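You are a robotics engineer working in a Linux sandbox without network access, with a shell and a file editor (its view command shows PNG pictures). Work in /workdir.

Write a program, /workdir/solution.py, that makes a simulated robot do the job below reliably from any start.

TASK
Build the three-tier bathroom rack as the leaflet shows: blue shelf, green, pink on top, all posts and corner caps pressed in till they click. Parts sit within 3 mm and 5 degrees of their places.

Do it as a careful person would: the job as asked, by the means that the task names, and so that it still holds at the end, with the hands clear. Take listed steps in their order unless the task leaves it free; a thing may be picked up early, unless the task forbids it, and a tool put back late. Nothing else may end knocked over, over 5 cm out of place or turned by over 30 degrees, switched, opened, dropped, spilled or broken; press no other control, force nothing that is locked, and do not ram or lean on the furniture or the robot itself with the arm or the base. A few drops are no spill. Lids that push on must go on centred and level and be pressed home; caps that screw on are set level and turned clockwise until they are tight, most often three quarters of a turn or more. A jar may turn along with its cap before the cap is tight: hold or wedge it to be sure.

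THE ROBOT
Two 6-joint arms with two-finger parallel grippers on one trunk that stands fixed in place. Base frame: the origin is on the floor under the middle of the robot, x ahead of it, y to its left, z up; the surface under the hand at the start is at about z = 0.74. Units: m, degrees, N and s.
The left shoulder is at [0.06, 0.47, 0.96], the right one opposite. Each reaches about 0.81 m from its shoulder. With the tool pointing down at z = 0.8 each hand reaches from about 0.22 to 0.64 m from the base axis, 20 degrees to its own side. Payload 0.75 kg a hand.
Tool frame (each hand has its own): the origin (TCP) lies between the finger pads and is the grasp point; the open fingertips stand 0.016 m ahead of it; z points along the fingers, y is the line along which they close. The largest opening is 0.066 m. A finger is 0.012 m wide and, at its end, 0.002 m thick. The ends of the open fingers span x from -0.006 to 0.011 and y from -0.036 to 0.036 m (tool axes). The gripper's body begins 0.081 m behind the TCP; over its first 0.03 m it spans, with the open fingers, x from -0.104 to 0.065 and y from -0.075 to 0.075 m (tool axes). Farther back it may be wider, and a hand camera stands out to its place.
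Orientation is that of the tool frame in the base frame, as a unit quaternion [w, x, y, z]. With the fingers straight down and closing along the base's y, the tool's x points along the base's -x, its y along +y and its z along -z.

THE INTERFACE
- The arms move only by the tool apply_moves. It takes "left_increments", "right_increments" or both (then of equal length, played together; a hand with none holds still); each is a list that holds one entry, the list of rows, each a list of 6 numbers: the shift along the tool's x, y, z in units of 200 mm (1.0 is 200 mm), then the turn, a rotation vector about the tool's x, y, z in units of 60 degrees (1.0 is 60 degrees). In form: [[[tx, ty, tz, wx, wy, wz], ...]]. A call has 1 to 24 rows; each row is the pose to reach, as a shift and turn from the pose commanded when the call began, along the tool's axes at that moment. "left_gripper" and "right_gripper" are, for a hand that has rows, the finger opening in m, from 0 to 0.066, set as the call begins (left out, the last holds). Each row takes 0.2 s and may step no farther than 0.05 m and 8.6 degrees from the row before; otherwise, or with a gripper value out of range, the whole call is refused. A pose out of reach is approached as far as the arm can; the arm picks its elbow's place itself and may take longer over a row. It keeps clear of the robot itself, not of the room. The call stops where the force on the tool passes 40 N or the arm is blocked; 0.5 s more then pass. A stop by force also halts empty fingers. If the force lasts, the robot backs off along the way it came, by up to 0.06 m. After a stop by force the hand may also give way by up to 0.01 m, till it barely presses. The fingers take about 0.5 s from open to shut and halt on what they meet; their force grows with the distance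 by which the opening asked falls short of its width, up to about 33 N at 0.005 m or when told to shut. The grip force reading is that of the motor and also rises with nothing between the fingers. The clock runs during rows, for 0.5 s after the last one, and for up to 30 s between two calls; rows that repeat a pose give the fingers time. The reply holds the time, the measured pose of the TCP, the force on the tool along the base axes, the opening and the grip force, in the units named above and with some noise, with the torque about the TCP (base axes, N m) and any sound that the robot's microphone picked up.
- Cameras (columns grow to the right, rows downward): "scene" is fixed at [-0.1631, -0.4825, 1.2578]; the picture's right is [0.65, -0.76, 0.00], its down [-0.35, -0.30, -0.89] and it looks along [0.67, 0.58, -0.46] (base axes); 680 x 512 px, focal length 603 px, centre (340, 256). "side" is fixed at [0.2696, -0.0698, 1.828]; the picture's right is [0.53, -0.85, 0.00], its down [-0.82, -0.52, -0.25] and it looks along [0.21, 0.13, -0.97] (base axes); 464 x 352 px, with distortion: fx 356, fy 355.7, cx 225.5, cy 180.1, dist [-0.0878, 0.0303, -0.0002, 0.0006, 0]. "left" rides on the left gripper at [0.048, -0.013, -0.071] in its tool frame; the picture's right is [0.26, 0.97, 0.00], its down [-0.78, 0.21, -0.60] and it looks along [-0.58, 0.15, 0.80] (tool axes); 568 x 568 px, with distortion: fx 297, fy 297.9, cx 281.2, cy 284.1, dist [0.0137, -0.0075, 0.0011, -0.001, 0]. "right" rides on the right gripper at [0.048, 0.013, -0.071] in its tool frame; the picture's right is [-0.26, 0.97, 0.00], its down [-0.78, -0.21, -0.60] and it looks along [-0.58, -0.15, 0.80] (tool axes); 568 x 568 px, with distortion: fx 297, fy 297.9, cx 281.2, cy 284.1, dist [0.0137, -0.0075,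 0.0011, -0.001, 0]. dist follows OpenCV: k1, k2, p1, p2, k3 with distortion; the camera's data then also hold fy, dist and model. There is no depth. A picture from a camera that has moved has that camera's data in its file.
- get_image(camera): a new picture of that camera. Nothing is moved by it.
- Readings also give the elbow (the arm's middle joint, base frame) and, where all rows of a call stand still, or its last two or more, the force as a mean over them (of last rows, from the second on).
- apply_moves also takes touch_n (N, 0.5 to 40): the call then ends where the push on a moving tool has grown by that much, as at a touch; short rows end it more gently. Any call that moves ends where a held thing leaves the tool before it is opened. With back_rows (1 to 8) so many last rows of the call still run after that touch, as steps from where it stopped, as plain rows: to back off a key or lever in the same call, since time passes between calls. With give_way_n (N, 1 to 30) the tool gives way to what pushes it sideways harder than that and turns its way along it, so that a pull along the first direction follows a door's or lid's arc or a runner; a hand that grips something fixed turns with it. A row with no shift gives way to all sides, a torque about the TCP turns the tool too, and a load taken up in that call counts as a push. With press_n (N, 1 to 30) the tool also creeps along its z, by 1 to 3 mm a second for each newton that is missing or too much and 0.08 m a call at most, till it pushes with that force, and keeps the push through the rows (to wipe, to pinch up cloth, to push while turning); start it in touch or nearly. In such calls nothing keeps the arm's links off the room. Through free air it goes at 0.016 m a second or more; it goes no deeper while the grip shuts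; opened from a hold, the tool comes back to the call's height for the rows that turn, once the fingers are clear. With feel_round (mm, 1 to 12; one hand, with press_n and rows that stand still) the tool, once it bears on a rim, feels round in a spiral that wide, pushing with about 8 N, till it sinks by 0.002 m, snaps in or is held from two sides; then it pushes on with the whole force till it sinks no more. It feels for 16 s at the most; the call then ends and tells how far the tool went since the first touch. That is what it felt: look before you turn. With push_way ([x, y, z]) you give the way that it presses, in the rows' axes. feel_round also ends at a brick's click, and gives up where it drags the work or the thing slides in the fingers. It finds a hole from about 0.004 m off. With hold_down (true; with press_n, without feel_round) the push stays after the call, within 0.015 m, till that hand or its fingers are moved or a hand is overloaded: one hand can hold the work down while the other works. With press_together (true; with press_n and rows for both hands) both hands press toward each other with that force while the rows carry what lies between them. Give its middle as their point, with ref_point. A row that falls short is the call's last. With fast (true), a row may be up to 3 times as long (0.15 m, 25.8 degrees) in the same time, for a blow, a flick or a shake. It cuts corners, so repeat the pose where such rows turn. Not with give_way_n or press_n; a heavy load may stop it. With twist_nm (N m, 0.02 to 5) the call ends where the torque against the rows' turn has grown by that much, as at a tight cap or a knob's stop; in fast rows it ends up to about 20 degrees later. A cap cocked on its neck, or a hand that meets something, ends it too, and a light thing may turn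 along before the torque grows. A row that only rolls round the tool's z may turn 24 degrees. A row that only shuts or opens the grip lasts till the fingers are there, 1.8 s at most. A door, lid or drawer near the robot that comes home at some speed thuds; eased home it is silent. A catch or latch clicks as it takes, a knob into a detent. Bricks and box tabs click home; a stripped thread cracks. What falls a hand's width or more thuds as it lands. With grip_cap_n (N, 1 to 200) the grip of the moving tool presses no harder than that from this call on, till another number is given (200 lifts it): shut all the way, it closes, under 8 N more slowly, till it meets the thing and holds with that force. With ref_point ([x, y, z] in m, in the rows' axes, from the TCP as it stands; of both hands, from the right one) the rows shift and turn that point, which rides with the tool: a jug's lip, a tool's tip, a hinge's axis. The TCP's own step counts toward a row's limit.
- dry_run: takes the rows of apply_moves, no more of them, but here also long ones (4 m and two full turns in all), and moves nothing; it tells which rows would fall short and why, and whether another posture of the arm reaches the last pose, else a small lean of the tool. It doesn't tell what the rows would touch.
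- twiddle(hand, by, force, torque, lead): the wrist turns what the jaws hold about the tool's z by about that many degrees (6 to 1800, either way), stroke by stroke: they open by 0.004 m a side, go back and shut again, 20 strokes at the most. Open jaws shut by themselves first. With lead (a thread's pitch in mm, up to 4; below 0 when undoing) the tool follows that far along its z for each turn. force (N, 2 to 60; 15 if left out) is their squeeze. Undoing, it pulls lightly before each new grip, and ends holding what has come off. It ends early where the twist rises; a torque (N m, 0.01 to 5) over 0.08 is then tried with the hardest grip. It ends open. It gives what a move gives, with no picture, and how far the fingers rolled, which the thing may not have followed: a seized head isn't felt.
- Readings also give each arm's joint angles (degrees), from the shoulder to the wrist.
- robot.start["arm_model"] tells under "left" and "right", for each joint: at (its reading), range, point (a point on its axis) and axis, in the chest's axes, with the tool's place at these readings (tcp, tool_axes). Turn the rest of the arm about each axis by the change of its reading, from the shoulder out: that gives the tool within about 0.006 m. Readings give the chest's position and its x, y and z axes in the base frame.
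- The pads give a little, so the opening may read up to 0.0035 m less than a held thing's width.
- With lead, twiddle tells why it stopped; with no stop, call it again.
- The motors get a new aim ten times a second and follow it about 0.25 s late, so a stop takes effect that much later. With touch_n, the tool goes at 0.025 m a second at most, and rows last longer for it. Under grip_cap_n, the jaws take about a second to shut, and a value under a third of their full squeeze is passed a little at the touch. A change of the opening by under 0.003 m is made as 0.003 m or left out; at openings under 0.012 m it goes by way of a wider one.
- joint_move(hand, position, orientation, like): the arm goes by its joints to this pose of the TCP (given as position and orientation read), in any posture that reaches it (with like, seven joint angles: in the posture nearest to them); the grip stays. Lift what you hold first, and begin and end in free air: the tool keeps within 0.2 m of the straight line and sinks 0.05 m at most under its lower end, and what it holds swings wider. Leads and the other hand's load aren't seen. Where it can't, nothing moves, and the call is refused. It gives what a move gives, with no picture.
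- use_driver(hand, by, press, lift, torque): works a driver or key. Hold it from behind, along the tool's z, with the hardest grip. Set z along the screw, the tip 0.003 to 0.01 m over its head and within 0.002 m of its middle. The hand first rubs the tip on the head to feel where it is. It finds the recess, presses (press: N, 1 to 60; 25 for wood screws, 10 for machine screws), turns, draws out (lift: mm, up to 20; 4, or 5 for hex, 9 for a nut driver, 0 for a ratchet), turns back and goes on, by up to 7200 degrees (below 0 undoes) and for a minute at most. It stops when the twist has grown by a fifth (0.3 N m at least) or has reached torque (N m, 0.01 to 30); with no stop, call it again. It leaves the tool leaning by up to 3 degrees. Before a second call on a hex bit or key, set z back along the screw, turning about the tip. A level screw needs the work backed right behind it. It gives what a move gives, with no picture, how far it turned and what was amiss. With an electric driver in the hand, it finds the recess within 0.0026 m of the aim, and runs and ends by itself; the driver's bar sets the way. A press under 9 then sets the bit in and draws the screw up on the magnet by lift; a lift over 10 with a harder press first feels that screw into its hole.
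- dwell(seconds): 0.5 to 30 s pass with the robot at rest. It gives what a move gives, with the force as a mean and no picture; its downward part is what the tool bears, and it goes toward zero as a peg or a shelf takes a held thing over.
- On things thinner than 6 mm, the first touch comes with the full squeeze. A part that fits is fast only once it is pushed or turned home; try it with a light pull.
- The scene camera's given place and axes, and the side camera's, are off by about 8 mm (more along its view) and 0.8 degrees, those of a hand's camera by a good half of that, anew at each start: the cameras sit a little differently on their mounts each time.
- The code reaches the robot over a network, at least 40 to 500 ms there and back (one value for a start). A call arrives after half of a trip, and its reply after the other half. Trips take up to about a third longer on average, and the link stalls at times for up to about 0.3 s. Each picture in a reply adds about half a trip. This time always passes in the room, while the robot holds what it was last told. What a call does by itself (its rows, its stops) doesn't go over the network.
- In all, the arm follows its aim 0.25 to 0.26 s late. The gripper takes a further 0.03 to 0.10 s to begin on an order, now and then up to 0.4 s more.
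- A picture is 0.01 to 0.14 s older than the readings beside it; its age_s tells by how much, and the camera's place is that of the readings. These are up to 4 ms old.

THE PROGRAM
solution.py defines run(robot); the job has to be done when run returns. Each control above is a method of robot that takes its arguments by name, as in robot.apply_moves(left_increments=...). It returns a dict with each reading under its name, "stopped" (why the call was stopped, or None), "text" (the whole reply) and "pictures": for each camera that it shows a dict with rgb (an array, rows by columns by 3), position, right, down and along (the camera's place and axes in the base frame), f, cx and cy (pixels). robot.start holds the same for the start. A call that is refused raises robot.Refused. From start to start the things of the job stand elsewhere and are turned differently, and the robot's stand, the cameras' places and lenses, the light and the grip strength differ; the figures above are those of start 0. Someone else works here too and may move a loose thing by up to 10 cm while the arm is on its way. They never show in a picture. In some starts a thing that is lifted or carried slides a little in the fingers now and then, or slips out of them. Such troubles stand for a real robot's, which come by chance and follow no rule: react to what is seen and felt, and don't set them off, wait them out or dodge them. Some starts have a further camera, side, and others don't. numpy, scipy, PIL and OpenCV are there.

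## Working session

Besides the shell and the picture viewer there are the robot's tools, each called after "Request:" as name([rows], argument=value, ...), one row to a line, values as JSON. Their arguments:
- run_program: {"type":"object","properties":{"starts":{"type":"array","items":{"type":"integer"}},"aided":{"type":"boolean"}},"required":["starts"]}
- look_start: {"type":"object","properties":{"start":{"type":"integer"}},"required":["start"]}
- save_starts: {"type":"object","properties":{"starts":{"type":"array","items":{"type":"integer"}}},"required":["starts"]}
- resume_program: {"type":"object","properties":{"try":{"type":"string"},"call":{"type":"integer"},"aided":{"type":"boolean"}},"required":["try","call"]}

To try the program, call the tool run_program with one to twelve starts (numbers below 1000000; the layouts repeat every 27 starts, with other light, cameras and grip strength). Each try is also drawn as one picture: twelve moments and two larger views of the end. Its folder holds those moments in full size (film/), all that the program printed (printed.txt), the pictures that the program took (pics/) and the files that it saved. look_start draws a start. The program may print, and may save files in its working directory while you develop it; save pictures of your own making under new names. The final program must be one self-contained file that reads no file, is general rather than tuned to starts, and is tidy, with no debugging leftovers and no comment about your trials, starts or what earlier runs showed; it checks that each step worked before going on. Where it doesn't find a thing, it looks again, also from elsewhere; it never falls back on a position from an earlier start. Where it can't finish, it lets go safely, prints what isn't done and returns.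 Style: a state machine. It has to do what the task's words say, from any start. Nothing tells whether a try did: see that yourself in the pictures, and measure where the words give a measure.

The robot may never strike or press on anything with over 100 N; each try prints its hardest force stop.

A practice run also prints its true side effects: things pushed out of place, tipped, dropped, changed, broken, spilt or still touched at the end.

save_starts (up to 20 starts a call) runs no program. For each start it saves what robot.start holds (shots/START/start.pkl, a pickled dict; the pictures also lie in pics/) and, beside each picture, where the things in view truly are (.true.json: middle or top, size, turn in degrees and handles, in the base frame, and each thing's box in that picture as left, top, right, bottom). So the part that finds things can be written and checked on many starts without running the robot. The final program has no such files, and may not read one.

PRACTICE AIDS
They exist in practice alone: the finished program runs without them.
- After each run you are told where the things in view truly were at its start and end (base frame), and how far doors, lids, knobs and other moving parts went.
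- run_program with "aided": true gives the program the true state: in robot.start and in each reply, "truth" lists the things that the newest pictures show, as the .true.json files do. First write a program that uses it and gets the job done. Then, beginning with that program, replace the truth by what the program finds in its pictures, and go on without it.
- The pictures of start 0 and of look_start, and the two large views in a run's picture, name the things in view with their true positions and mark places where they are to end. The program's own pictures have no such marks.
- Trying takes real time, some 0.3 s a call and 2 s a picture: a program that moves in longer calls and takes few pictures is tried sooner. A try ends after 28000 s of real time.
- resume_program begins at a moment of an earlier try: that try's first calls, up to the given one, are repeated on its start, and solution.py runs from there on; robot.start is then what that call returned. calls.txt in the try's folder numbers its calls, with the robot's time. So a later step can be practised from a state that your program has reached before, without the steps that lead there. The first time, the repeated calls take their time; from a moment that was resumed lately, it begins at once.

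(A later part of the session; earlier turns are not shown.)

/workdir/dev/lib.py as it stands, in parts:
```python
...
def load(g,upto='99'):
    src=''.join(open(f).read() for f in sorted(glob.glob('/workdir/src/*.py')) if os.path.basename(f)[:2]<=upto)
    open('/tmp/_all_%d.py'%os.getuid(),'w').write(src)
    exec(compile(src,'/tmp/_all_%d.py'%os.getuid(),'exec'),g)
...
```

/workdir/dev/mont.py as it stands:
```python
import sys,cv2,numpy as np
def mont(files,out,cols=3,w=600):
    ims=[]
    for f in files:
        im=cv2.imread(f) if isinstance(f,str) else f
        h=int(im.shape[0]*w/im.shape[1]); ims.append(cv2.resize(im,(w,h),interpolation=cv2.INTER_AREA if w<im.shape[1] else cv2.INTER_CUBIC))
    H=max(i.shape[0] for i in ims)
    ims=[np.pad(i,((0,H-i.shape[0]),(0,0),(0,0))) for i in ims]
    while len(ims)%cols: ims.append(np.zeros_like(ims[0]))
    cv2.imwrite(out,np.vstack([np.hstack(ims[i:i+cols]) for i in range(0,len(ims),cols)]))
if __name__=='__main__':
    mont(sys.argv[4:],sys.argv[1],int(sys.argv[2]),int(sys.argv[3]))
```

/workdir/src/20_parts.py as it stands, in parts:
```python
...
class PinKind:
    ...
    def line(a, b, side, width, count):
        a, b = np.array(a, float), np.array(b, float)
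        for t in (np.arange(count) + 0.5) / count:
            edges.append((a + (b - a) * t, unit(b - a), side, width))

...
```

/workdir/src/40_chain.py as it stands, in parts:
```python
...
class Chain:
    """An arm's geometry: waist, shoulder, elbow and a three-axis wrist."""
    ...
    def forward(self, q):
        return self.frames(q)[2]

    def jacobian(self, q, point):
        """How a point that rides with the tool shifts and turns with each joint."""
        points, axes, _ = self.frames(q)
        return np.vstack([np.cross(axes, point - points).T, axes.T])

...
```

```bash
cd /workdir; cat src/50_arm* src/55_calibration* src/60_space*
```

```text
# ------------------------------------------------------------------ an arm

class Trouble(Exception):
    """A step didn't go as planned; the state machine looks again."""


def quaternion_axes(wxyz):
    return Rotation.from_quat(np.roll(wxyz, -1)).as_matrix()


def camera_pose(picture):
    u, _, v = np.linalg.svd(np.column_stack([picture['right'], picture['down'], picture['along']]))
    return pose(u @ v, picture['position'])


class Arm:
    """Moves one arm to true poses, in spite of its reading errors and friction.

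    Joint angles are always as read. A joint starts to move only once its
    command leads it by its dead band, so the command is kept that far ahead.
    """

    def __init__(self, robot, side):
        self.robot, self.side = robot, side
        start = robot.start
        self.chain = Chain(start['arm_model'][side], np.array(start['chest position']))
        picture = start['pictures'].get(side) or robot.get_image(camera=side)['pictures'][side]
        self.gains = white_balance(picture['rgb'])
        self.given_mount = inverse(self.chain.forward(self.chain.home)) @ camera_pose(picture)
        self.errors = np.zeros(21)      # joint offsets, joint sag, camera mount, shift of the base
        self.calibrated = False
        self.band = np.array([0.22, 1.0, 0.65, 0.2, 0.33, 0.3]) * DEG
        self.lead = np.zeros(6)         # the way each joint last moved, where that is known
        self.load = None
        self.read(start)
        self.command = self.q.copy()

    @property
    def mount(self):
        return nudged(self.given_mount, self.errors[12:18])

    @property
    def pose(self):
        return self.pose_at(self.q)

    def bent(self, q):
        """The true joint angles for these readings."""
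        return q + self.errors[:6] + self.errors[6:12] * self.chain.levers(q)

    def pose_at(self, q):
        return shifted(self.chain.forward(self.bent(q)), self.errors[18:])

    def solve(self, T):
        """The readings at which the tool truly has this pose, or None."""
        true = self.chain.backward(shifted(T, -self.errors[18:]))
        if true is None:
            return None
        q = true - self.errors[:6]
        q = q + true - self.bent(q)
        return q if self.chain.allows(q) else None

    def azimuth(self, point):
        return heading(point - self.chain.shoulder)

    def read(self, reply):
        q = self.chain.angles(reply[self.side + '_joint angles'])
        T = pose(quaternion_axes(reply[self.side + '_orientation']), reply[self.side + '_position'])
        # The joint readings are rounded; the pose reading sharpens them.
        trust = np.repeat([1 / (0.2 * MM), 1 / (0.1 * DEG)], 3)
        J = self.chain.jacobian(q, T[:3, 3]) * trust[:, None]
        error = gap(T, self.chain.forward(q)) * trust
        self.q = q + np.linalg.solve(J.T @ J + np.eye(6) / (0.05 * DEG) ** 2, J.T @ error)
        self.opening = reply[self.side + '_grip_width']
        self.force = np.array(reply[self.side + '_contact_force'])

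    def look(self):
        picture = self.robot.get_image(camera=self.side)['pictures'][self.side]
        q = self.chain.backward(camera_pose(picture) @ inverse(self.given_mount))
        if q is not None and np.abs(q - self.q).max() < 3 * DEG:
            self.q = q
        return Shot(self, picture)

    def send(self, rows, opening=None, **options):
        """One call of apply_moves; rows are poses relative to the command."""
        options[self.side + '_increments'] = [[
            np.r_[row[:3, 3] / 0.2, turn_vector(row[:3, :3]) / (60 * DEG)].tolist() for row in rows]]
        if opening is not None:
            options[self.side + '_gripper'] = float(np.clip(opening, 0, OPEN))
        reply = self.robot.apply_moves(**options)
        self.read(reply)
        return reply

    def lose_track(self):
        self.command, self.lead = self.q.copy(), np.zeros(6)

    def play(self, commands, **options):
        """Run through these joint commands. Gives the reason if it is stopped."""
        steps, last = [], self.command
        for q in commands:
            step = gap(self.chain.forward(q), self.chain.forward(last))
            count = int(max(norm(step[:3]) / 0.042, norm(step[3:]) / (7.5 * DEG))) + 1
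            steps += [last + (q - last) * (k + 1) / count for k in range(count)]
            last = q
        for chunk in np.array_split(steps, -(-len(steps) // 24)):
            back = inverse(self.chain.forward(self.command))
            reply = self.send([back @ self.chain.forward(q) for q in chunk], **options)
            self.command = chunk[-1]
            if reply['stopped'] or 'out of reach' in reply['text']:
                self.lose_track()
                return reply['stopped'] or 'out of reach'
        return None

    def follow(self, path, **options):
        """Take the joints along a path, leading each by its dead band."""
        commands, command, last, ways = [], self.command, self.q, np.zeros(6)
        turned_at, was_command, was_lead = self.q, self.command, self.lead
        for q in path:
            moves = np.abs(q - last) > 0.02 * DEG
            turned_at = np.where(moves & (np.sign(q - last) != ways), last, turned_at)
            ways = np.where(moves, np.sign(q - last), ways)
            last = np.where(moves, q, last)
            command = np.where(moves, q + ways * self.band, command)
            commands.append(command)
        before = self.q
        stop = self.play(commands + commands[-1:], **options)
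        if stop is None:
            self.learn(before, was_command, was_lead, ways, turned_at)
        return stop

    def learn(self, before, was_command, was_lead, ways, turned_at):
        """Correct the dead bands and the command from how the joints followed."""
        lag = self.command - self.q
        followed = (self.q - turned_at) * ways > 0.05 * DEG
        nearby = np.abs(self.q - before).max() < 8 * DEG
        reversed_ = followed & (ways * was_lead < 0) & nearby
        seen = np.abs(lag - was_lead * self.band) / 2
        self.band = np.where(reversed_, np.clip(seen, 0.7 * self.band, 1.4 * self.band), self.band)
        stuck = (ways != 0) & ~followed
        self.command = np.where(followed, self.q + ways * self.band, self.command)
        self.command = np.where(stuck, self.q + ways * np.minimum(ways * lag, 0.85 * self.band), self.command)
        self.lead = np.where(followed, ways, np.where(stuck, 0, was_lead))

    def swing(self, *goals, **options):
        """Go through free air by the joints, easing in and out."""
        path, last = [], self.q
        for q in goals:
            reach = norm(self.pose_at(q)[:3, 3] - self.pose_at(last)[:3, 3])
            count = int(max(reach / 0.03, np.abs(q - last).max() / (6 * DEG))) + 2
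            path += [last + (q - last) * (1 - np.cos(np.pi * (k + 1) / count)) / 2 for k in range(count)]
            last = q
        stop = self.follow(path, **options)
        if stop:
            raise Trouble(f'the {self.side} arm was stopped: {stop}')

    def line_to(self, T, step):
        """Joint angles along a straight line from here, or None."""
        start = self.pose
        way = gap(T, start)
        count = int(max(norm(way[:3]) / step, norm(way[3:]) / (4 * DEG))) + 1
        path = [self.solve(nudged(start, way * np.sin(np.pi / 2 * (k + 1) / count))) for k in range(count)]
        if any(q is None for q in path) or np.abs(np.diff([self.q] + path, axis=0)).max() > 40 * DEG:
            return None
        return path

    def slide(self, T, step=0.012, **options):
        """Go straight to a pose. Gives the reason if it is stopped."""
        path = self.line_to(T, step)
        if path is None:
            raise Trouble(f'the {self.side} arm cannot go straight there')
        return self.follow(path, **options)

    def settle(self, T, point=(0, 0, 0), within=0.4 * MM, slack=2.0, tries=6):
        """Trim till a point of the tool is where pose T puts it.

        Along the tool's z the error may be slack times larger. The wrist
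        does most of the work, as its friction is the least.
        """
        for _ in range(tries + 1):
            here = self.pose
            error = np.r_[carry(T, point) - carry(here, point), gap(T, here)[3:]]
            scale = belief((within, within, slack * within), 0.8 * DEG, T[:3, :3])
            if error @ scale @ error < 1.3 or _ == tries:
                break
            J = self.chain.jacobian(self.bent(self.q), carry(here, point))
            effort = np.diag((self.band / (0.5 * DEG) / DEG) ** 2)
            best = None
            for frozen in ([], [1], [2], [0, 1], [1, 2], [0, 1, 2]):
                use = ~np.isin(np.arange(6), frozen)
                K = J * use
                change = np.linalg.solve(K.T @ scale @ K + 0.05 * effort, K.T @ scale @ error)
                left = error - K @ change
                doubt = K * self.band * np.where(np.sign(change) == self.lead, 0.05, 0.15)
                cost = left @ scale @ left + np.trace(doubt.T @ scale @ doubt)
                if best is None or cost < best[0]:
                    best = cost, change
            stop = self.follow([self.q + best[1]])
            if stop:
                raise Trouble(f'the {self.side} arm was stopped: {stop}')
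        return norm(error[:3])

    def grip(self, opening, **options):
        """Set the fingers, with the arm standing still."""
        self.send([np.eye(4)] * 3, opening, **options)
        return self.opening


# ------------------------------------------------------------- calibration

class Calibration:
    """Finds both arms' reading errors from their views of shelves on the table.

    Each view has the shelf's place as three unknowns. They are tied to those of
    the view before, unless the shelf has been moved in between.
    """

    SPREAD = np.r_[[3 * DEG] * 6, np.array([0.02, 0.7, 0.7, 0.7, 0.7, 0.02]) * DEG,
                   [4 * MM] * 3, [0.5 * DEG] * 3, [1.5 * MM] * 3]

    def __init__(self, arms):
        self.arms, self.views = arms, []

    def add(self, shot, colour, found):
        T = found.pose
        spread = np.linalg.inv(found.information + belief(0.05, 0.5)) + np.diag(
            np.repeat([0.3 * MM, 0.08 * DEG], 3) ** 2)
        self.views.append((shot.arm, shot.q, inverse(shot.eye) @ T, np.linalg.inv(spread), colour))

    def solve(self):
        """Refit the errors. Gives the views' typical misfit in standard deviations."""
        each = len(self.SPREAD)
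        shared = each * len(self.arms)
        size = shared + 3 * len(self.views)
        sights = [arm.pose_at(q) @ arm.mount @ seen for arm, q, seen, _, _ in self.views]
        places = np.array([[T[0, 3], T[1, 3], heading(T[:3, 0])] for T in sights])
        for tie in np.geomspace(0.03, 0.1 * MM, 12):
            H, pull, misfits, before = np.zeros((size, size)), np.zeros(size), [], {}

            def add(columns, J, W, error):
                H[np.ix_(columns, columns)] += J.T @ W @ J
                pull[columns] += J.T @ W @ error

            for k, arm in enumerate(self.arms):
                add(each * k + np.arange(each), np.eye(each), np.diag(self.SPREAD ** -2), -arm.errors)
            for n, (arm, q, seen, W, colour) in enumerate(self.views):
                own = shared + 3 * n + np.arange(3)
                tool = arm.pose_at(q)
                eye = tool @ arm.mount
                T = eye @ seen
                error = gap(flat_pose(*places[n, :2], TABLE + SHELF_HEIGHT[colour], places[n, 2]), T)
                joints, R = arm.chain.jacobian(arm.bent(q), T[:3, 3]), tool[:3, :3]
                mount = np.block([[R, -skew(T[:3, 3] - eye[:3, 3]) @ R], [np.zeros((3, 3)), R]])
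                J = np.c_[joints, joints * arm.chain.levers(q), mount, np.eye(6, 3), -np.eye(6)[:, [0, 1, 5]]]
                misfits.append(np.sqrt(error @ W @ error / 6))
                trust = 1 / (1 + (misfits[-1] / (2 + tie / MM)) ** 2) ** 2
                add(np.r_[each * self.arms.index(arm) + np.arange(each), own], J, W * trust, error)
                if colour in before:
                    m, others = before[colour]
                    jump = places[m] - places[n]
                    jump[2] = wrapped(jump[2], np.pi)
                    W = np.diag((np.array([1, 1, 10]) * tie) ** -2)
                    trust = 1 / (1 + jump @ W @ jump / 9) ** 2
                    add(np.r_[own, others], np.c_[np.eye(3), -np.eye(3)], W * trust, jump)
                before[colour] = n, own
            step = np.linalg.solve(H, pull)
            for k, arm in enumerate(self.arms):
                arm.errors = arm.errors + step[each * k:each * (k + 1)]
            places += step[shared:].reshape(-1, 3)
        self.covariance = np.linalg.inv(H)
        self.places, self.misfits = places, np.array(misfits)
        return float(np.median(misfits))


# -------------------------------------------------------------- free space
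# An obstacle is a cloud of balls: rows of x, y, z and radius.

ROBOT_FRONT = 0.16


def balls(points, radius):
    points = np.reshape(points, (-1, 3))
    return np.c_[points, np.full(len(points), radius)]


def beads(a, b, spacing):
    return np.linspace(a, b, int(norm(np.subtract(b, a)) / spacing) + 2)


def lattice(low, high, spacing):
    """Points that fill a box."""
    ticks = [np.unique(np.linspace(a, b, int((b - a) / spacing) + 2)) for a, b in zip(low, high)]
    return np.stack(np.meshgrid(*ticks), -1).reshape(-1, 3)


def outline(half, height, spacing):
    corners = np.array([[1, 1, 0], [-1, 1, 0], [-1, -1, 0], [1, -1, 0]]) * [*half, 0] + Z * height
    return np.vstack([beads(a, b, spacing) for a, b in zip(corners, np.roll(corners, 1, 0))])


def shelf_cloud(T):
    half = SHELF_HALF - 2 * MM
    points = [outline(half, -2 * MM, 0.006), outline(half, -0.018, 0.01), outline(half, -0.032, 0.01),
              lattice([*-half, -0.032], [*half, -0.032], 0.03)]
    return np.vstack([balls(carry(T, np.vstack(points)), 2 * MM), balls(carry(T, HOLES - 0.008 * Z), 0.011)])


def pin_cloud(kind, T):
    body = beads(0.004 * Z, (kind.body - 0.006) * Z, 0.007)
    pegs = np.array([-0.009, kind.top - 0.005])[:, None] * Z
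    return np.vstack([balls(carry(T, body), kind.radius), balls(carry(T, pegs), 6 * MM)])


def arm_cloud(arm, q):
    points, _, T = arm.chain.frames(arm.bent(q))
    boxes = hand_boxes(arm.opening)
    clouds = [balls(beads(points[1], points[2], 0.03), 0.06), balls(beads(points[2], points[3], 0.02), 0.04),
              balls(carry(T, np.vstack([lattice(*box, 0.022) for box in boxes])), 2 * MM)]
    if arm.load is not None:
        clouds.append(arm.load.cloud(T @ arm.load.grasp))
    return np.vstack(clouds)


@dataclass
class Load:
    """What a hand holds: a pin's kind or a shelf's colour, and its pose in the tool."""
    what: object
    grasp: np.ndarray

    @property
    def box(self):
        if self.what in COLOURS:
            return np.array([[[*-SHELF_HALF, -SHELF_HEIGHT[self.what]], [*SHELF_HALF, 0]]])
        r = self.what.radius
        return np.array([[[-r, -r, -PEG], [r, r, self.what.top]]])

    def cloud(self, T):
        return shelf_cloud(T) if self.what in COLOURS else pin_cloud(self.what, T)


class Space:
    """The room that an arm has among obstacles, with a given opening and load."""

    def __init__(self, arm, obstacles, opening=None, load=None):
        self.arm, self.load = arm, load
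        self.cloud = np.vstack([np.zeros((0, 4)), *obstacles])
        self.boxes = hand_boxes(arm.opening if opening is None else opening)
        self.fingers, self.body = box_corners(self.boxes[:10]), box_corners(self.boxes[10:])

    def clearance(self, q, low_work=0.0):
        """The least gap round the arm; low_work lets the fingers that much nearer the table."""
        points, _, T = self.arm.chain.frames(self.arm.bent(q))
        body, tips = carry(T, self.body), carry(T, self.fingers)
        P, radii = carry(inverse(T), self.cloud[:, :3]), self.cloud[:, 3]
        gaps = [0.08, body[:, 2].min() - TABLE, body[:, 0].min() - ROBOT_FRONT]
        near = (np.abs(P + 0.1 * Z) - radii[:, None] < [0.19, 0.15, 0.2]).all(1)
        if near.any():
            gaps.append((box_distances(P[near], self.boxes).min(1) - radii[near]).min())
        if self.load is not None:
            tips = np.vstack([tips, carry(T @ self.load.grasp, box_corners(self.load.box))])
            gaps.append((box_distances(carry(inverse(self.load.grasp), P), self.load.box)[:, 0] - radii).min(initial=1))
        fore = points[3] - points[2]
        offsets = self.cloud[:, :3] - points[2]
        offsets -= np.clip(offsets @ fore / (fore @ fore), 0, 1)[:, None] * fore
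        gaps.append((np.linalg.norm(offsets, axis=1) - radii).min(initial=1) - 0.04)
        return min(*gaps, tips[:, 2].min() - TABLE + low_work)

    def passable(self, a, b, margins):
        """Whether the joints may go straight from a to b, keeping these gaps at the two ends."""
        count = int(np.abs(b - a) @ [0.6, 0.6, 0.5, 0.25, 0.25, 0.15] / 0.025) + 2
        for t in np.linspace(0, 1, count + 1)[1:-1]:
            if self.clearance(a + (b - a) * t) < min(margins[0] + t * count * 0.004,
                                                     margins[1] + (1 - t) * count * 0.004, self.margin):
                return False
        return True

    @property
    def margin(self):
        return 0.025 if self.arm.calibrated else 0.05

    def raised(self, q, lift):
        """The same tool axes, higher up, and drawn in if the reach needs it."""
        T = self.arm.pose_at(q)
        for inward in (0, 0.03, 0.06, 0.1, 0.15, 0.2):
            higher = self.arm.solve(shifted(T, lift * Z - inward * level(q[0])))
            if higher is not None and np.abs(higher - q).max() < 100 * DEG:
                return higher
        return q

    def route(self, goal):
        """Joint angles to pass on the way to a goal, or None."""
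        start = self.arm.q
        ends = [min(self.clearance(q), self.margin) - 0.006 for q in (start, goal)]
        lifts = ((0, 0), (0.08, 0), (0, 0.08), (0.08, 0.08), (0.16, 0.08), (0.08, 0.16), (0.16, 0.16),
                 (0.26, 0.16), (0.16, 0.26), (0.26, 0.26), (0.34, 0.34))
        for middle, (up, down) in product((False, True), lifts):
            a, b = self.raised(start, up) if up else start, self.raised(goal, down) if down else goal
            stops = [a] * bool(up) + [b] * bool(down)
            if middle:
                tucked = [np.r_[q[0], -20 * DEG, 95 * DEG, 0, 90 * DEG, q[5]] for q in (a, b)]
                stops[bool(up):bool(up)] = tucked
            path = [start, *stops, goal]
            margins = [ends[0]] + [self.margin] * len(stops) + [ends[1]]
            if all(self.passable(*path[k:k + 2], margins[k:k + 2]) for k in range(len(path) - 1)):
                return path[1:]
        return None
```

```bash
cd /workdir; cat src/30_vision*; cat dev/lib.py dev/exp.py
```

```text
# ------------------------------------------------------------------ vision

WOOD = np.array([0.25, -0.51])      # log(red / green), log(blue / green)
TINT = {'blue': (-1, 0, 1.25), 'green': (-1, 1.45, -0.2), 'pink': (0.5, -1.2, 1.15)}


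def ramp(x, low, high):
    return np.clip((x - low) / (high - low), 0, 1)


def chroma(rgb):
    logs = np.log(np.maximum(rgb, 0) + 3)
    return logs[..., 0] - logs[..., 1], logs[..., 2] - logs[..., 1]


def white_balance(rgb):
    """Gains that give the table in this picture its usual colour and brightness."""
    soft = cv2.GaussianBlur(np.asarray(rgb, np.float32), (0, 0), 1.5)
    a, b = chroma(soft)
    wood = (a > 0.1) & (b < -0.33) & (soft[..., 0] > 45)
    if wood.mean() < 0.03:
        return np.ones(3, np.float32)
    return (90 * np.exp([WOOD[0], 0, WOOD[1]]) / np.median(soft[wood], 0)).astype(np.float32)


def sample(image, uv):
    uv = np.asarray(uv, np.float32)
    return cv2.remap(image, uv[..., 0], uv[..., 1], cv2.INTER_CUBIC, borderMode=cv2.BORDER_REPLICATE)


class Shot:
    """A hand camera's picture, with the arm's joints as it was taken."""

    def __init__(self, arm, picture):
        self.arm, self.q, self.opening = arm, arm.q.copy(), arm.opening
        self.rgb = np.asarray(picture['rgb'], np.float32) * arm.gains
        self.focal = np.array([picture['f'], picture.get('fy', picture['f'])], float)
        self.centre = np.array([picture['cx'], picture['cy']], float)
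        self.dist = np.asarray(picture.get('dist', np.zeros(5)), float)
        self.relocate()

    def relocate(self):
        """Take the camera's place from the arm's calibration as it stands."""
        self.tool = self.arm.pose_at(self.q)
        self.eye = self.tool @ self.arm.mount

    def project(self, P):
        """Pixels of points given in the camera's frame."""
        depth = np.maximum(P[..., 2], 1e-3)
        x, y = np.clip(P[..., 0] / depth, -1.7, 1.7), np.clip(P[..., 1] / depth, -1.7, 1.7)
        k1, k2, p1, p2, k3 = self.dist
        r = x * x + y * y
        g = 1 + r * (k1 + r * (k2 + r * k3))
        return np.stack([x * g + 2 * p1 * x * y + p2 * (r + 2 * x * x),
                         y * g + p1 * (r + 2 * y * y) + 2 * p2 * x * y], -1) * self.focal + self.centre

    def pixels(self, P):
        """Pixels of points given in the base frame."""
        return self.project(carry(inverse(self.eye), P))

    def on_plane(self, uv, height):
        """Where these pixels' rays meet a level plane; far off if they don't."""
        K = np.array([[self.focal[0], 0, self.centre[0]], [0, self.focal[1], self.centre[1]], [0, 0, 1]])
        flat = cv2.undistortPoints(np.asarray(uv, float).reshape(-1, 1, 2), K, self.dist)[:, 0]
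        rays = np.c_[flat, np.ones(len(flat))] @ self.eye[:3, :3].T
        return self.eye[:3, 3] + rays * ((height - self.eye[2, 3]) / np.minimum(rays[:, 2], -0.05))[:, None]

    def lookup(self, image, uv):
        """The image's values at these pixels, and zero outside it."""
        ij = np.rint(uv).astype(int)
        size = np.array(image.shape[1::-1])
        inside = ((ij >= 0) & (ij < size)).all(-1)
        ij = np.clip(ij, 0, size - 1)
        return image[ij[..., 1], ij[..., 0]] * inside

    @cached_property
    def free(self):
        """The pixels that the hand's own fingers leave free."""
        hidden = np.zeros(self.rgb.shape[:2], np.uint8)
        for piece in finger_outlines(self.opening):
            P = carry(inverse(self.arm.mount), piece)
            uv = P[:, :2] / np.maximum(P[:, 2:], 2 * MM) * self.focal + self.centre
            cv2.fillConvexPoly(hidden, cv2.convexHull(np.rint(uv).astype(np.int32)), 1)
        hidden[[0, -1]] = hidden[:, [0, -1]] = 1
        margin = 4 if self.arm.calibrated else 20
        return cv2.distanceTransform(1 - hidden, cv2.DIST_L2, 3) > margin

    @cached_property
    def soft(self):
        return cv2.GaussianBlur(self.rgb, (0, 0), 1.0)

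    @cached_property
    def hues(self):
        return chroma(self.soft)

    @cached_property
    def greyness(self):
        """How much each pixel looks like white or grey plastic."""
        a, b = self.hues
        return (ramp(b, -0.42, -0.27) * ramp(b, 0.3, 0.18) * ramp(np.abs(a), 0.32, 0.2)).astype(np.float32)

    def coloured(self, colour):
        """The pixels that have this shelf's colour."""
        a, b = self.hues
        hue = {'blue': (a < -0.25) & (b > 0.14), 'green': (a < -0.2) & (b < -0.13),
               'pink': (a > 0.2) & (b > -0.17)}[colour]
        return hue & (self.soft.max(2) > 28)


@dataclass
class Marks:
    """Points of a model, each with the picture edge that it should lie on."""
    points: np.ndarray
    targets: np.ndarray
    normals: np.ndarray
    weights: np.ndarray


@dataclass
class Fit:
    pose: np.ndarray
    information: np.ndarray
    hits: float
    count: int

    @property
    def share(self):
        """The part of the model's visible edges that the pictures bear out."""
        return self.hits / max(self.count, 1)


def belief(shift, spin, axes=np.eye(3)):
    """Information matrix from standard deviations along and about some axes."""
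    H = np.zeros((6, 6))
    for k, spread in ((0, shift), (3, spin)):
        H[k:k + 3, k:k + 3] = axes @ np.diag(1 / (np.ones(3) * spread) ** 2) @ axes.T
    return H


def fit(shots, measure, start, prior, reaches, expected=None):
    """Move a model till it lies on the pictures' edges.

    measure(shot, model pose in the camera, reach) gives the marks; prior says
    how firmly the model is held to the expected pose.
    """
    T, expected = start, start if expected is None else expected
    for reach in reaches:
        found = [(shot, measure(shot, inverse(shot.eye) @ T, reach)) for shot in shots]
        found = [(shot, marks) for shot, marks in found if marks is not None]
        if not found:
            return Fit(T, prior, 0, 0)
        for _ in range(3):
            H, pull, hits = np.zeros((6, 6)), prior @ gap(expected, T), 0
            for shot, marks in found:
                P = carry(inverse(shot.eye) @ T, marks.points)
                error = ((marks.targets - shot.project(P)) * marks.normals).sum(1)
                across = marks.normals * shot.focal / P[:, 2:]
                slope = np.c_[across, -(across * P[:, :2]).sum(1) / P[:, 2]] @ shot.eye[:3, :3].T
                rows = np.c_[slope, np.cross(marks.points @ T[:3, :3].T, slope)]
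                weights = marks.weights / (1 + (4 * error / reach) ** 2)
                H += (rows * weights[:, None]).T @ rows
                pull += rows.T @ (weights * error)
                hits += marks.weights[np.abs(error) < 0.4 * reach].sum()
            T = nudged(T, np.linalg.solve(H + prior, pull))
    return Fit(T, H, hits, sum(len(marks.points) for _, marks in found))


def profiles(image, uv, normals, steps):
    """The image's values across each edge, averaged a little along it."""
    line = uv[:, None] + normals[:, None] * steps[None, :, None]
    along = np.c_[-normals[:, 1], normals[:, 0]][:, None]
    return sum(sample(image, line + k * along) for k in (-1, 0, 1)) / 3


def best_peaks(slopes, merit, steps, reach):
    """For each profile, where its best rise lies and how good it is."""
    peak = (slopes[:, 1:-1] >= slopes[:, 2:]) & (slopes[:, 1:-1] > slopes[:, :-2])
    merit = np.where(peak, np.maximum(merit[:, 1:-1], 0), 0)
    rows, best = np.arange(len(slopes)), (merit * np.exp(-0.5 * (steps[1:-1] / reach) ** 2)).argmax(1)
    a, b, c = (slopes[rows, best + k] for k in range(3))
    fine = 0.25 * np.clip((a - c) / np.minimum(a - 2 * b + c, -1e-6), -1, 1)
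    return steps[best + 1] + fine, merit[rows, best]


def shelf_marks(colour):
    """Measures the rim, holes and floor slots of a shelf."""
    channels = {}

    def measure(shot, T, reach):
        if shot not in channels:
            channels[shot] = cv2.GaussianBlur(shot.rgb @ np.float32(TINT[colour]), (0, 0), 0.6)
        place, direction, side, width = SHELF_EDGES
        P, eye = carry(T, place), inverse(T)[:3, 3]
        uv = shot.project(P)
        tangent = unit(shot.project(carry(T, place + direction * 1e-4)) - uv)
        normals = np.c_[-tangent[:, 1], tangent[:, 0]]
        scale = ((shot.project(carry(T, place + side * 1e-4)) - uv) * normals).sum(1) / 1e-4
        normals *= np.sign(scale)[:, None]
        seen = (P[:, 2] > 0.02) & shot.lookup(shot.free, uv) & (eye[2] > 0.02)
        seen &= np.abs(scale) * width > min(0.9 * reach, 6)
        at_top = place + (eye - place) * (place[:, 2] / (place[:, 2] - eye[2]))[:, None]
        open_floor = (np.abs(at_top[:, :2]) < SHELF_HALF - 6 * MM).all(1)
        for hole, t in product(HOLES, (0, 0.5, 1)):
            open_floor &= np.linalg.norm((place + (at_top - place) * t - hole)[:, :2], axis=1) > 14 * MM
        seen &= open_floor | (place[:, 2] > -5 * MM)
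        if seen.sum() < 20:
            return None
        steps = np.arange(-reach - 1, reach + 1.01, 0.5)
        values = profiles(channels[shot], uv[seen], normals[seen], steps)
        slopes = values[:, 2:] - values[:, :-2]
        offset, strength = best_peaks(slopes, slopes, steps[1:-1], reach)
        weights = np.clip(strength / max(np.percentile(strength, 70), 3), 0, 1)
        return Marks(place[seen], uv[seen] + normals[seen] * offset[:, None], normals[seen], weights)

    return measure


def silhouette(shot, T, pieces, spacing=2.0):
    """Points on the outline of convex pieces, with the normals pointing in."""
    hulls = []
    for piece in pieces:
        uv = shot.project(carry(T, piece))
        order = cv2.convexHull(uv.astype(np.float32), returnPoints=False)[:, 0]
        sides = np.roll(uv[order], -1, 0) - uv[order]
        hulls.append((piece[order], uv[order], np.linalg.norm(sides, axis=1), unit(sides[:, ::-1] * [-1, 1])))
    points, normals = [], []
    for n, (corners, _, lengths, inward) in enumerate(hulls):
        ends = np.cumsum(lengths)
        marks = np.arange(0, ends[-1], spacing)
        k = np.searchsorted(ends, marks, 'right')
        t = (1 - (ends[k] - marks) / lengths[k])[:, None]
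        P = corners[k] * (1 - t) + np.roll(corners, -1, 0)[k] * t
        outside = shot.project(carry(T, P)) - 1.5 * inward[k]
        bare = np.ones(len(P), bool)
        for _, uv, _, other in hulls[:n] + hulls[n + 1:]:
            bare &= (outside @ other.T - (uv * other).sum(1)).min(1) < -0.5
        points.append(P[bare])
        normals.append(inward[k][bare])
    return np.vstack(points), np.vstack(normals)


def pin_marks(kind):
    """Measures the outline of a post or cap."""

    def measure(shot, T, reach):
        if T[2, 3] < 0.02:
            return None
        points, normals = silhouette(shot, T, kind.pieces)
        P = carry(T, points)
        uv = shot.project(P)
        seen = (P[:, 2] > 0.02) & shot.lookup(shot.free, uv)
        if seen.sum() < 10:
            return None
        points, normals, uv = points[seen], normals[seen], uv[seen]
        steps = np.arange(-reach - 3, reach + 3.01, 0.5)
        values = profiles(shot.rgb, uv, normals, steps)
        grey = profiles(shot.greyness, uv, normals, steps)
        slopes = np.linalg.norm(values[:, 6:-4] - values[:, 4:-6], axis=2)
        inner, outer = grey[:, 10:], grey[:, :-10]
        merit = np.sqrt(slopes) * inner * (1 - 0.6 * outer)
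        offset, strength = best_peaks(slopes, merit, steps[5:-5], reach)
        return Marks(points, uv + normals * offset[:, None], normals, ramp(strength, 0.8, 2.6))

    return measure


def hull_marks(points, blob):
    """Lays the convex hull of a model's points round a blob of pixels."""
    normals = np.array([level(a)[:2] for a in np.arange(40) * np.pi / 20])
    rim = cv2.convexHull(cv2.findNonZero(blob.astype(np.uint8)))[:, 0].astype(float)
    targets = rim[(rim @ normals.T).argmax(0)] + 0.5 * normals

    def measure(shot, T, reach):
        uv = shot.project(carry(T, points))
        outmost = (uv @ normals.T).argmax(0)
        cut_off = ~shot.lookup(shot.free, uv[outmost]) | ~shot.lookup(shot.free, targets + 4 * normals)
        too_small = ((targets - uv[outmost]) * normals).sum(1) > 0
        return Marks(points[outmost], targets, normals, 1.0 * (too_small | ~cut_off))

    return measure


def blobs(mask, gap_=0, least=20):
    """The mask's connected patches, largest first, with gaps this wide bridged."""
    mask = cv2.morphologyEx(mask.astype(np.uint8), cv2.MORPH_OPEN, np.ones((2, 2), np.uint8), anchor=(0, 0))
    joined = cv2.dilate(mask, np.ones((gap_ + 1, gap_ + 1), np.uint8))
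    _, labels, stats, _ = cv2.connectedComponentsWithStats(joined)
    areas = stats[1:, cv2.CC_STAT_AREA]
    return [(labels == k + 1) & (mask > 0) for k in np.argsort(-areas)[:40] if areas[k] >= least]


def blob_middle(shot, blob, height):
    """The middle and the area of a blob, laid on a level plane."""
    rim = shot.on_plane(cv2.convexHull(cv2.findNonZero(blob.astype(np.uint8)))[:, 0], height)
    return (rim.min(0) + rim.max(0)) / 2, cv2.contourArea(rim[:, :2].astype(np.float32))


def refine_shelf(shot, colour, start, prior, coarse=True):
    reaches = (10, 7, 5, 3, 2, 2) if coarse else (4, 3, 2, 2)
    return fit([shot], shelf_marks(colour), start, prior, reaches)


def good_shelf(found):
    return found is not None and found.share > 0.5 and found.hits > 70


def find_shelf(shot, colour, height):
    """Look for a level shelf whose top is at about this height."""
    doubt = 1 if shot.arm.calibrated else 6
    prior = belief((0.1, 0.1, doubt * 2 * MM), (doubt * 0.5 * DEG, doubt * 0.5 * DEG, 1))
    best = None
    for blob in blobs(shot.coloured(colour) & shot.free, 6, 300)[:3]:
        middle, area = blob_middle(shot, blob, height - 0.01)
        if not 0.008 < area < 0.07:
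            continue
        measure = hull_marks(shelf_hull(colour), blob)
        guesses = [fit([shot], measure, flat_pose(*middle[:2], height, yaw), prior, (200, 80, 40, 20, 10, 6))
                   for yaw in np.arange(4) * np.pi / 4]
        for guess in sorted(guesses, key=lambda g: -g.hits)[:2]:
            found = refine_shelf(shot, colour, guess.pose, belief(0.01, 3 * DEG))
            if best is None or found.hits > best.hits:
                best = found
        if good_shelf(best):
            return best
    return None


import glob,pickle,time,sys,os
def load(g,upto='99'):
    src=''.join(open(f).read() for f in sorted(glob.glob('/workdir/src/*.py')) if os.path.basename(f)[:2]<=upto)
    open('/tmp/_all_%d.py'%os.getuid(),'w').write(src)
    exec(compile(src,'/tmp/_all_%d.py'%os.getuid(),'exec'),g)
load(globals())
np.set_printoptions(precision=2,suppress=True,linewidth=220)
def canvas(shot,s=1): return cv2.resize((255*np.clip(shot.rgb[...,::-1]/220,0,1)**.75).astype(np.uint8),None,fx=s,fy=s,interpolation=cv2.INTER_CUBIC)
def dots(im,uv,s=1,col=(0,255,255),r=3):
    for u in uv:
        if np.abs(u).max()<2000: cv2.circle(im,tuple(np.rint(((u+.5)*s-.5)*4).astype(int)),r,col,-1,cv2.LINE_AA,2)
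    return im
def outline_free(im,shot,s=1):
    c,_=cv2.findContours(cv2.resize(shot.free.astype(np.uint8),None,fx=s,fy=s),cv2.RETR_LIST,cv2.CHAIN_APPROX_NONE);cv2.drawContours(im,c,-1,(0,0,255),1);return im
class Fake:
    def __init__(s,start): s.start=start
def replay_shot(arm,pic,opening=.066):
    arm.q=arm.chain.backward(camera_pose(pic)@inverse(arm.given_mount));arm.opening=opening;return Shot(arm,pic)
from mont import mont
from lib import *
import lib
LOG=[]
class Spy:
    """logs every call"""
    def __init__(s,robot): s.r=robot;s.start=robot.start;s.Refused=robot.Refused;LOG.append(robot.start);s.n=0;s.truth=robot.start.get('truth');s.quiet=False
    def __getattr__(s,k):
        f=getattr(s.r,k)
        def g(**a):
            r=f(**a);s.n+=1;LOG.append(r)
            if r.get('truth'):s.truth=r['truth']
            if k!='get_image' and 'time_s' in r:
                h='right' if 'right_increments' in a or a.get('hand')=='right' else 'left'
                extra=[l for l in r['text'].split('\n') if not l.startswith(('right_','left_','chest','time_s','left joints','right joints'))]
                if extra or not s.quiet: print('   #',s.n,h[0],'t',r['time_s'],'rows',len(a.get(h+'_increments',[[]])[0]),'p',np.array(r[h+'_position'])*1000,'F',r[h+'_contact_force'],'w',r[h+'_grip_width'],r[h+'_grip_force'],{x:y for x,y in a.items() if 'incr' not in x} or '',extra or '')
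            return r
        return g
def save(): pickle.dump(LOG,open('log.pkl','wb'))
def pr(T): return f'{T[:3,3]*1000} z{T[:3,2].round(3)} yaw {heading(T[:3,0])/DEG:.2f}'
def travel(arm,q,obst):
    r=Space(arm,obst,load=arm.load).route(q)
    if r is None: print('NO ROUTE');r=[q]
    arm.swing(*r)
def calibrate(A,shelves,n=12):
    cal=Calibration(list(A.values()));rng=np.random.default_rng(1)
    for h,arm in A.items():
        other=A['left' if h=='right' else 'right']
        other.swing(other.solve(pose(aimed(0),other.chain.shoulder+[.3,0,.14])))
        obst=[arm_cloud(other,other.q),balls(lattice([.7,-.3,.75],[.7,.5,1.05],.03),.01),balls(lattice([.3,-.4,.84],[.7,.7,.84],.04),.01)]
        for k in range(n):
            for i in range(3000):
                c=COLOURS[k%3] if h=='left' else 'blue';d=rng.uniform(.14,.28 if h=='left' else .4);p=shelves[c][:3,3]
                R=aimed(arm.azimuth(p)+rng.uniform(-50,50)*DEG,rng.uniform(-25,50)*DEG,rng.uniform(-130,130)*DEG)
                q=arm.solve(pose(R,p-R@[-.12*d,0,d]))
                if q is not None and Space(arm,obst).clearance(q)>.05:break
            travel(arm,q,obst);s=arm.look()
            for c in COLOURS:
                f=find_shelf(s,c,TABLE+SHELF_HEIGHT[c])
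                if f:cal.add(s,c,f);shelves[c]=f.pose
            if k>=3:cal.solve()
        arm.calibrated=True
        print(h,cal.solve(),len(cal.views),arm.errors/np.r_[[DEG]*12,[MM]*3,[DEG]*3,[MM]*3])
    for p,v in zip(cal.places,cal.views): shelves[v[4]]=flat_pose(p[0],p[1],TABLE+SHELF_HEIGHT[v[4]],p[2])
    return cal
def setup(robot,name):
    f=f'/workdir/v/cal_{name}.pkl';A={h:Arm(robot,h) for h in('left','right')}
    tr=robot.start['truth'];shelves={c:flat_pose(*t['centre'][:2],TABLE+SHELF_HEIGHT[c],t['yaw']*DEG) for c in COLOURS for t in tr if t['name']==c+' shelf'}
    if os.path.exists(f):
        E,shelves=pickle.load(open(f,'rb'))
        for h in A:A[h].errors=E[h];A[h].calibrated=True
    else:
        robot.quiet=True;calibrate(A,shelves);robot.quiet=False;pickle.dump(({h:A[h].errors for h in A},shelves),open(f,'wb'))
    return A['left'],A['right'],shelves
def snap(shot,name,*uvs):
    im=canvas(shot,2)
    for uv,c in zip(uvs,((0,255,255),(0,0,255),(255,0,255))):dots(im,uv,2,c)
    cv2.imwrite(name+'.jpg',im)
def snap_pin(shot,name,kind,T):
    P,_=silhouette(shot,inverse(shot.eye)@T,kind.pieces,3);snap(shot,name,shot.pixels(carry(T,P)))
```

```bash
cd /workdir; cat > dev/t_hyst.py <<'E'
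from lib import *
D,model=pickle.load(open('/workdir/runs/009_start4/d.pkl','rb'))
ch=Chain(model['left'],np.array([0,0,.96]))
C=np.array([d[0] for d in D]);Q=np.array([d[1] for d in D]);F=np.array([d[2] for d in D]);M=np.array([d[3] for d in D]);t=np.array([d[4] for d in D])
print(np.diff(t)[:10])
W=1500;H=230
im=np.full((H*6,W,3),255,np.uint8)
for j in range(6):
  for seg,(a,b) in enumerate(((0,70),(70,120))):
    c=C[a:b,j]/DEG;q=Q[a:b,j]/DEG;m=c.mean();s=H*.42/max(np.abs(c-m).max(),np.abs(q-m).max())
    for v,col in((c,(255,0,0)),(q,(0,0,255)),(c-q+m,(0,160,0))):
        pts=np.c_[np.arange(a,b)*12+20,H*j+H/2-(v-m)*s].astype(np.int32)
        cv2.polylines(im,[pts],False,col,1,cv2.LINE_AA)
        for p in pts:cv2.circle(im,tuple(int(x) for x in p),2,col,-1)
    cv2.line(im,(a*12+20,H*j+H//2),(b*12+10,H*j+H//2),(180,180,180))
    cv2.putText(im,f'q{j+1} lag {np.min(c-q):.2f}..{np.max(c-q):.2f}',(a*12+20,H*j+15),0,.5,(0,0,0))
cv2.imwrite('/workdir/v/hyst.png',im)
for i in range(0,40):
    J=ch.jacobian(Q[i],ch.forward(Q[i])[:3,3])
    print(i,(C[i]-Q[i])/DEG,F[i],M[i],J.T@np.r_[F[i],M[i]])
E
cd dev; python3 t_hyst.py
```

```text
[1.  1.  1.  0.9 1.  1.  1.  1.  1.  0.9]
0 [-0.16  0.48  0.47 -0.2  -0.96 -0.09] [ 1.2 -0.9  3.6] [ 0.16  0.2  -0.02] [-0.08 -1.41 -1.2   0.02 -0.04  0.02]
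1 [-0.01  0.46  0.66 -0.1  -0.81 -0.06] [ 1.3 -1.1  1.5] [-0.14 -0.08  0.07] [-0.04 -0.94 -1.12 -0.15 -0.47 -0.07]
2 [ 0.07  0.42  0.61  0.08 -0.66  0.13] [ 0.7 -2.   3.3] [-0.05  0.02  0.02] [-0.55 -1.55 -1.42 -0.28 -0.32 -0.02]
3 [ 0.07  0.47  0.54  0.17 -0.58 -0.18] [ 1.  -0.9  3.2] [-0.04 -0.03  0.01] [-0.1  -1.51 -1.31 -0.06 -0.29 -0.01]
4 [ 0.11  0.41  0.41 -0.12 -0.68  0.06] [-3.   1.1  0.7] [-0.17 -0.21  0.04] [-0.2  -0.22  0.7  -0.16  0.36 -0.04]
5 [ 0.01  0.41  0.7  -0.05 -0.83  0.06] [ 1.5 -0.5  3.1] [-0.1  -0.08  0.09] [ 0.23 -1.56 -1.42 -0.02 -0.39 -0.09]
6 [-0.01  0.45  0.71 -0.23 -0.67  0.06] [ 2.  -0.4  2.3] [-0.16 -0.2  -0.02] [ 0.26 -1.41 -1.5   0.11 -0.61  0.02]
7 [ 0.    0.55  0.34 -0.48 -0.59  0.05] [0.7 1.  2.6] [-0.07 -0.15  0.02] [ 0.52 -1.23 -0.81  0.22 -0.14 -0.02]
8 [ 0.03  0.39  0.07 -0.62 -0.85 -0.07] [-4.7  3.5  1.3] [ 0.07  0.05 -0.04] [0.2  0.23 1.92 0.14 1.26 0.04]
9 [-0.12  0.09 -0.16 -0.51 -1.03 -0.1 ] [-4.   3.1  0.5] [ 0.13  0.1  -0.03] [0.21 0.53 1.89 0.16 1.16 0.03]
10 [-0.11 -0.2  -0.02 -0.28 -0.99 -0.27] [-3.2  1.9  0.2] [0.1  0.22 0.  ] [-0.02  0.58  1.55 -0.04  0.98  0.  ]
11 [-0.02 -0.48 -0.12 -0.45 -1.15 -0.29] [-4.6  3.9 -1.1] [0.02 0.04 0.  ] [0.37 1.18 2.48 0.15 1.22 0.  ]
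12 [-0.09 -0.75  0.01 -0.66 -1.23 -0.01] [-2.7  2.9 -2.8] [ 0.1   0.07 -0.07] [0.36 1.7  2.18 0.25 0.85 0.07]
13 [-0.13 -1.04 -0.12 -0.16 -1.17 -0.21] [-3.   2.2 -2.1] [ 0.13  0.19 -0.01] [0.1  1.52 2.09 0.07 0.95 0.01]
14 [ 0.01 -1.31  0.09 -0.15 -1.24 -0.34] [-2.8  1.5 -3.3] [ 0.04 -0.04 -0.11] [-0.2   1.72  1.94  0.08  0.6   0.11]
15 [ 0.14 -1.42 -0.15 -0.15 -0.93 -0.13] [ 2.2 -2.2 -4.5] [ 0.12  0.25 -0.04] [-0.33  1.85  0.3  -0.12 -0.35  0.04]
16 [ 0.07 -1.64 -0.14  0.01 -0.86 -0.26] [-0.4 -0.4 -4.2] [0.1  0.23 0.02] [-0.21  2.05  1.35 -0.13  0.26 -0.02]
17 [-0.01 -1.73 -0.03  0.14 -1.03 -0.12] [-0.8  0.  -5.6] [0.08 0.18 0.03] [-0.15  2.66  1.87 -0.1   0.33 -0.03]
18 [ 0.14 -1.63  0.08 -0.28 -1.1   0.08] [ 1.6 -1.3 -3.3] [ 0.16  0.12 -0.01] [-0.13  1.39  0.31  0.02 -0.22  0.01]
19 [ 0.2  -1.67  0.4  -0.21 -1.13  0.28] [ 4.6 -3.4 -2.8] [0.06 0.25 0.04] [-0.18  0.89 -1.04 -0.18 -0.89 -0.04]
20 [ 0.09 -1.76  0.67 -0.28 -1.23  0.2 ] [ 7.3 -3.7 -2.2] [0.08 0.25 0.07] [ 0.31  0.41 -2.04  0.02 -1.37 -0.07]
21 [ 0.19 -1.64  0.72 -0.11 -1.07  0.13] [10.2 -6.1 -2.5] [0.08 0.25 0.06] [ 0.05  0.2  -3.26 -0.07 -2.11 -0.06]
22 [ 0.11 -1.63  0.71 -0.33 -0.88  0.33] [ 8.6 -5.7 -2.3] [-0.04  0.06  0.07] [-0.16  0.05 -2.99 -0.16 -2.02 -0.07]
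23 [-0.06 -1.61  0.66 -0.13 -0.75  0.05] [ 9.4 -5.2 -2. ] [0.02 0.04 0.04] [ 0.17 -0.1  -3.2   0.05 -2.09 -0.04]
24 [-0.14 -1.39  0.55 -0.03 -0.56  0.14] [ 6.7 -3.7 -1.9] [-0.18 -0.15  0.02] [ 0.12 -0.14 -2.42 -0.02 -1.74 -0.02]
25 [-0.05 -1.08  0.71 -0.32 -0.59  0.35] [ 7.2 -4.3 -1.2] [-0.22 -0.22  0.05] [ 0.05 -0.59 -2.95 -0.07 -1.97 -0.06]
26 [-0.08 -0.72  0.4  -0.28 -0.54  0.17] [ 6.9 -3.6 -0.2] [ 0.1   0.08 -0.02] [ 0.18 -0.55 -2.59  0.15 -1.43  0.02]
27 [-0.09 -0.46  0.59 -0.31 -0.54  0.05] [ 4.8 -2.5  0. ] [-0.12 -0.21 -0.05] [ 0.1  -0.77 -2.16  0.1  -1.32  0.05]
28 [ 0.02 -0.17  0.57 -0.51 -0.6   0.03] [ 3.1 -1.6  1.2] [-0.16 -0.2  -0.05] [ 0.06 -1.1  -1.8   0.05 -0.95  0.05]
29 [-0.12  0.12  0.64 -0.3  -0.73 -0.16] [ 3.1 -0.4  1.5] [-0.09 -0.23  0.04] [ 0.58 -1.14 -1.64  0.24 -0.8  -0.04]
30 [-0.17  0.39  0.34 -0.48 -0.57 -0.37] [0.4 1.2 2.2] [-0.03 -0.09 -0.05] [ 0.46 -0.97 -0.54  0.26 -0.02  0.05]
31 [ 0.09  0.29  0.09 -0.27 -0.89 -0.18] [-7.3  4.4 -0.3] [-0.09 -0.29 -0.04] [-0.1   0.7   2.84  0.07  1.41  0.04]
32 [ 0.16  0.31 -0.02 -0.43 -0.88 -0.39] [-7.7  4.1  0.4] [ 0.01 -0.14 -0.11] [-0.36  0.62  2.92  0.03  1.63  0.11]
33 [ 0.2   0.45 -0.23 -0.34 -0.69 -0.3 ] [-7.8  3.7  1.2] [ 0.13  0.12 -0.06] [-0.47  0.56  2.96 -0.09  1.89  0.06]
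34 [ 0.    0.55 -0.5  -0.07 -0.62 -0.53] [-7.8  4.3  0.5] [ 0.09  0.08 -0.03] [-0.21  0.84  3.2  -0.01  1.9   0.03]
35 [ 0.11  0.41 -0.36 -0.01 -0.78 -0.34] [-8.4  4.3 -0.5] [0.   0.08 0.  ] [-0.31  1.27  3.59 -0.15  1.94  0.  ]
36 [ 0.18  0.39 -0.17  0.03 -0.94 -0.32] [-8.3  3.5  0.7] [-0.06 -0.07  0.01] [-0.55  0.57  2.95 -0.24  1.69 -0.01]
37 [ 0.14  0.36 -0.17  0.11 -1.11 -0.33] [-8.8  5.2  0.2] [0.03 0.11 0.06] [ 0.01  1.12  3.74 -0.07  2.15 -0.06]
38 [ 0.12  0.4  -0.17 -0.31 -0.75  0.07] [-3.4  2.6  0.9] [0.05 0.23 0.03] [ 0.24  0.3   1.53  0.    1.08 -0.03]
39 [ 0.08  0.38 -0.18 -0.29 -0.91  0.28] [-6.6  5.   0.7] [-0.02  0.02  0.06] [ 0.45  0.6   2.79  0.09  1.66 -0.06]
```

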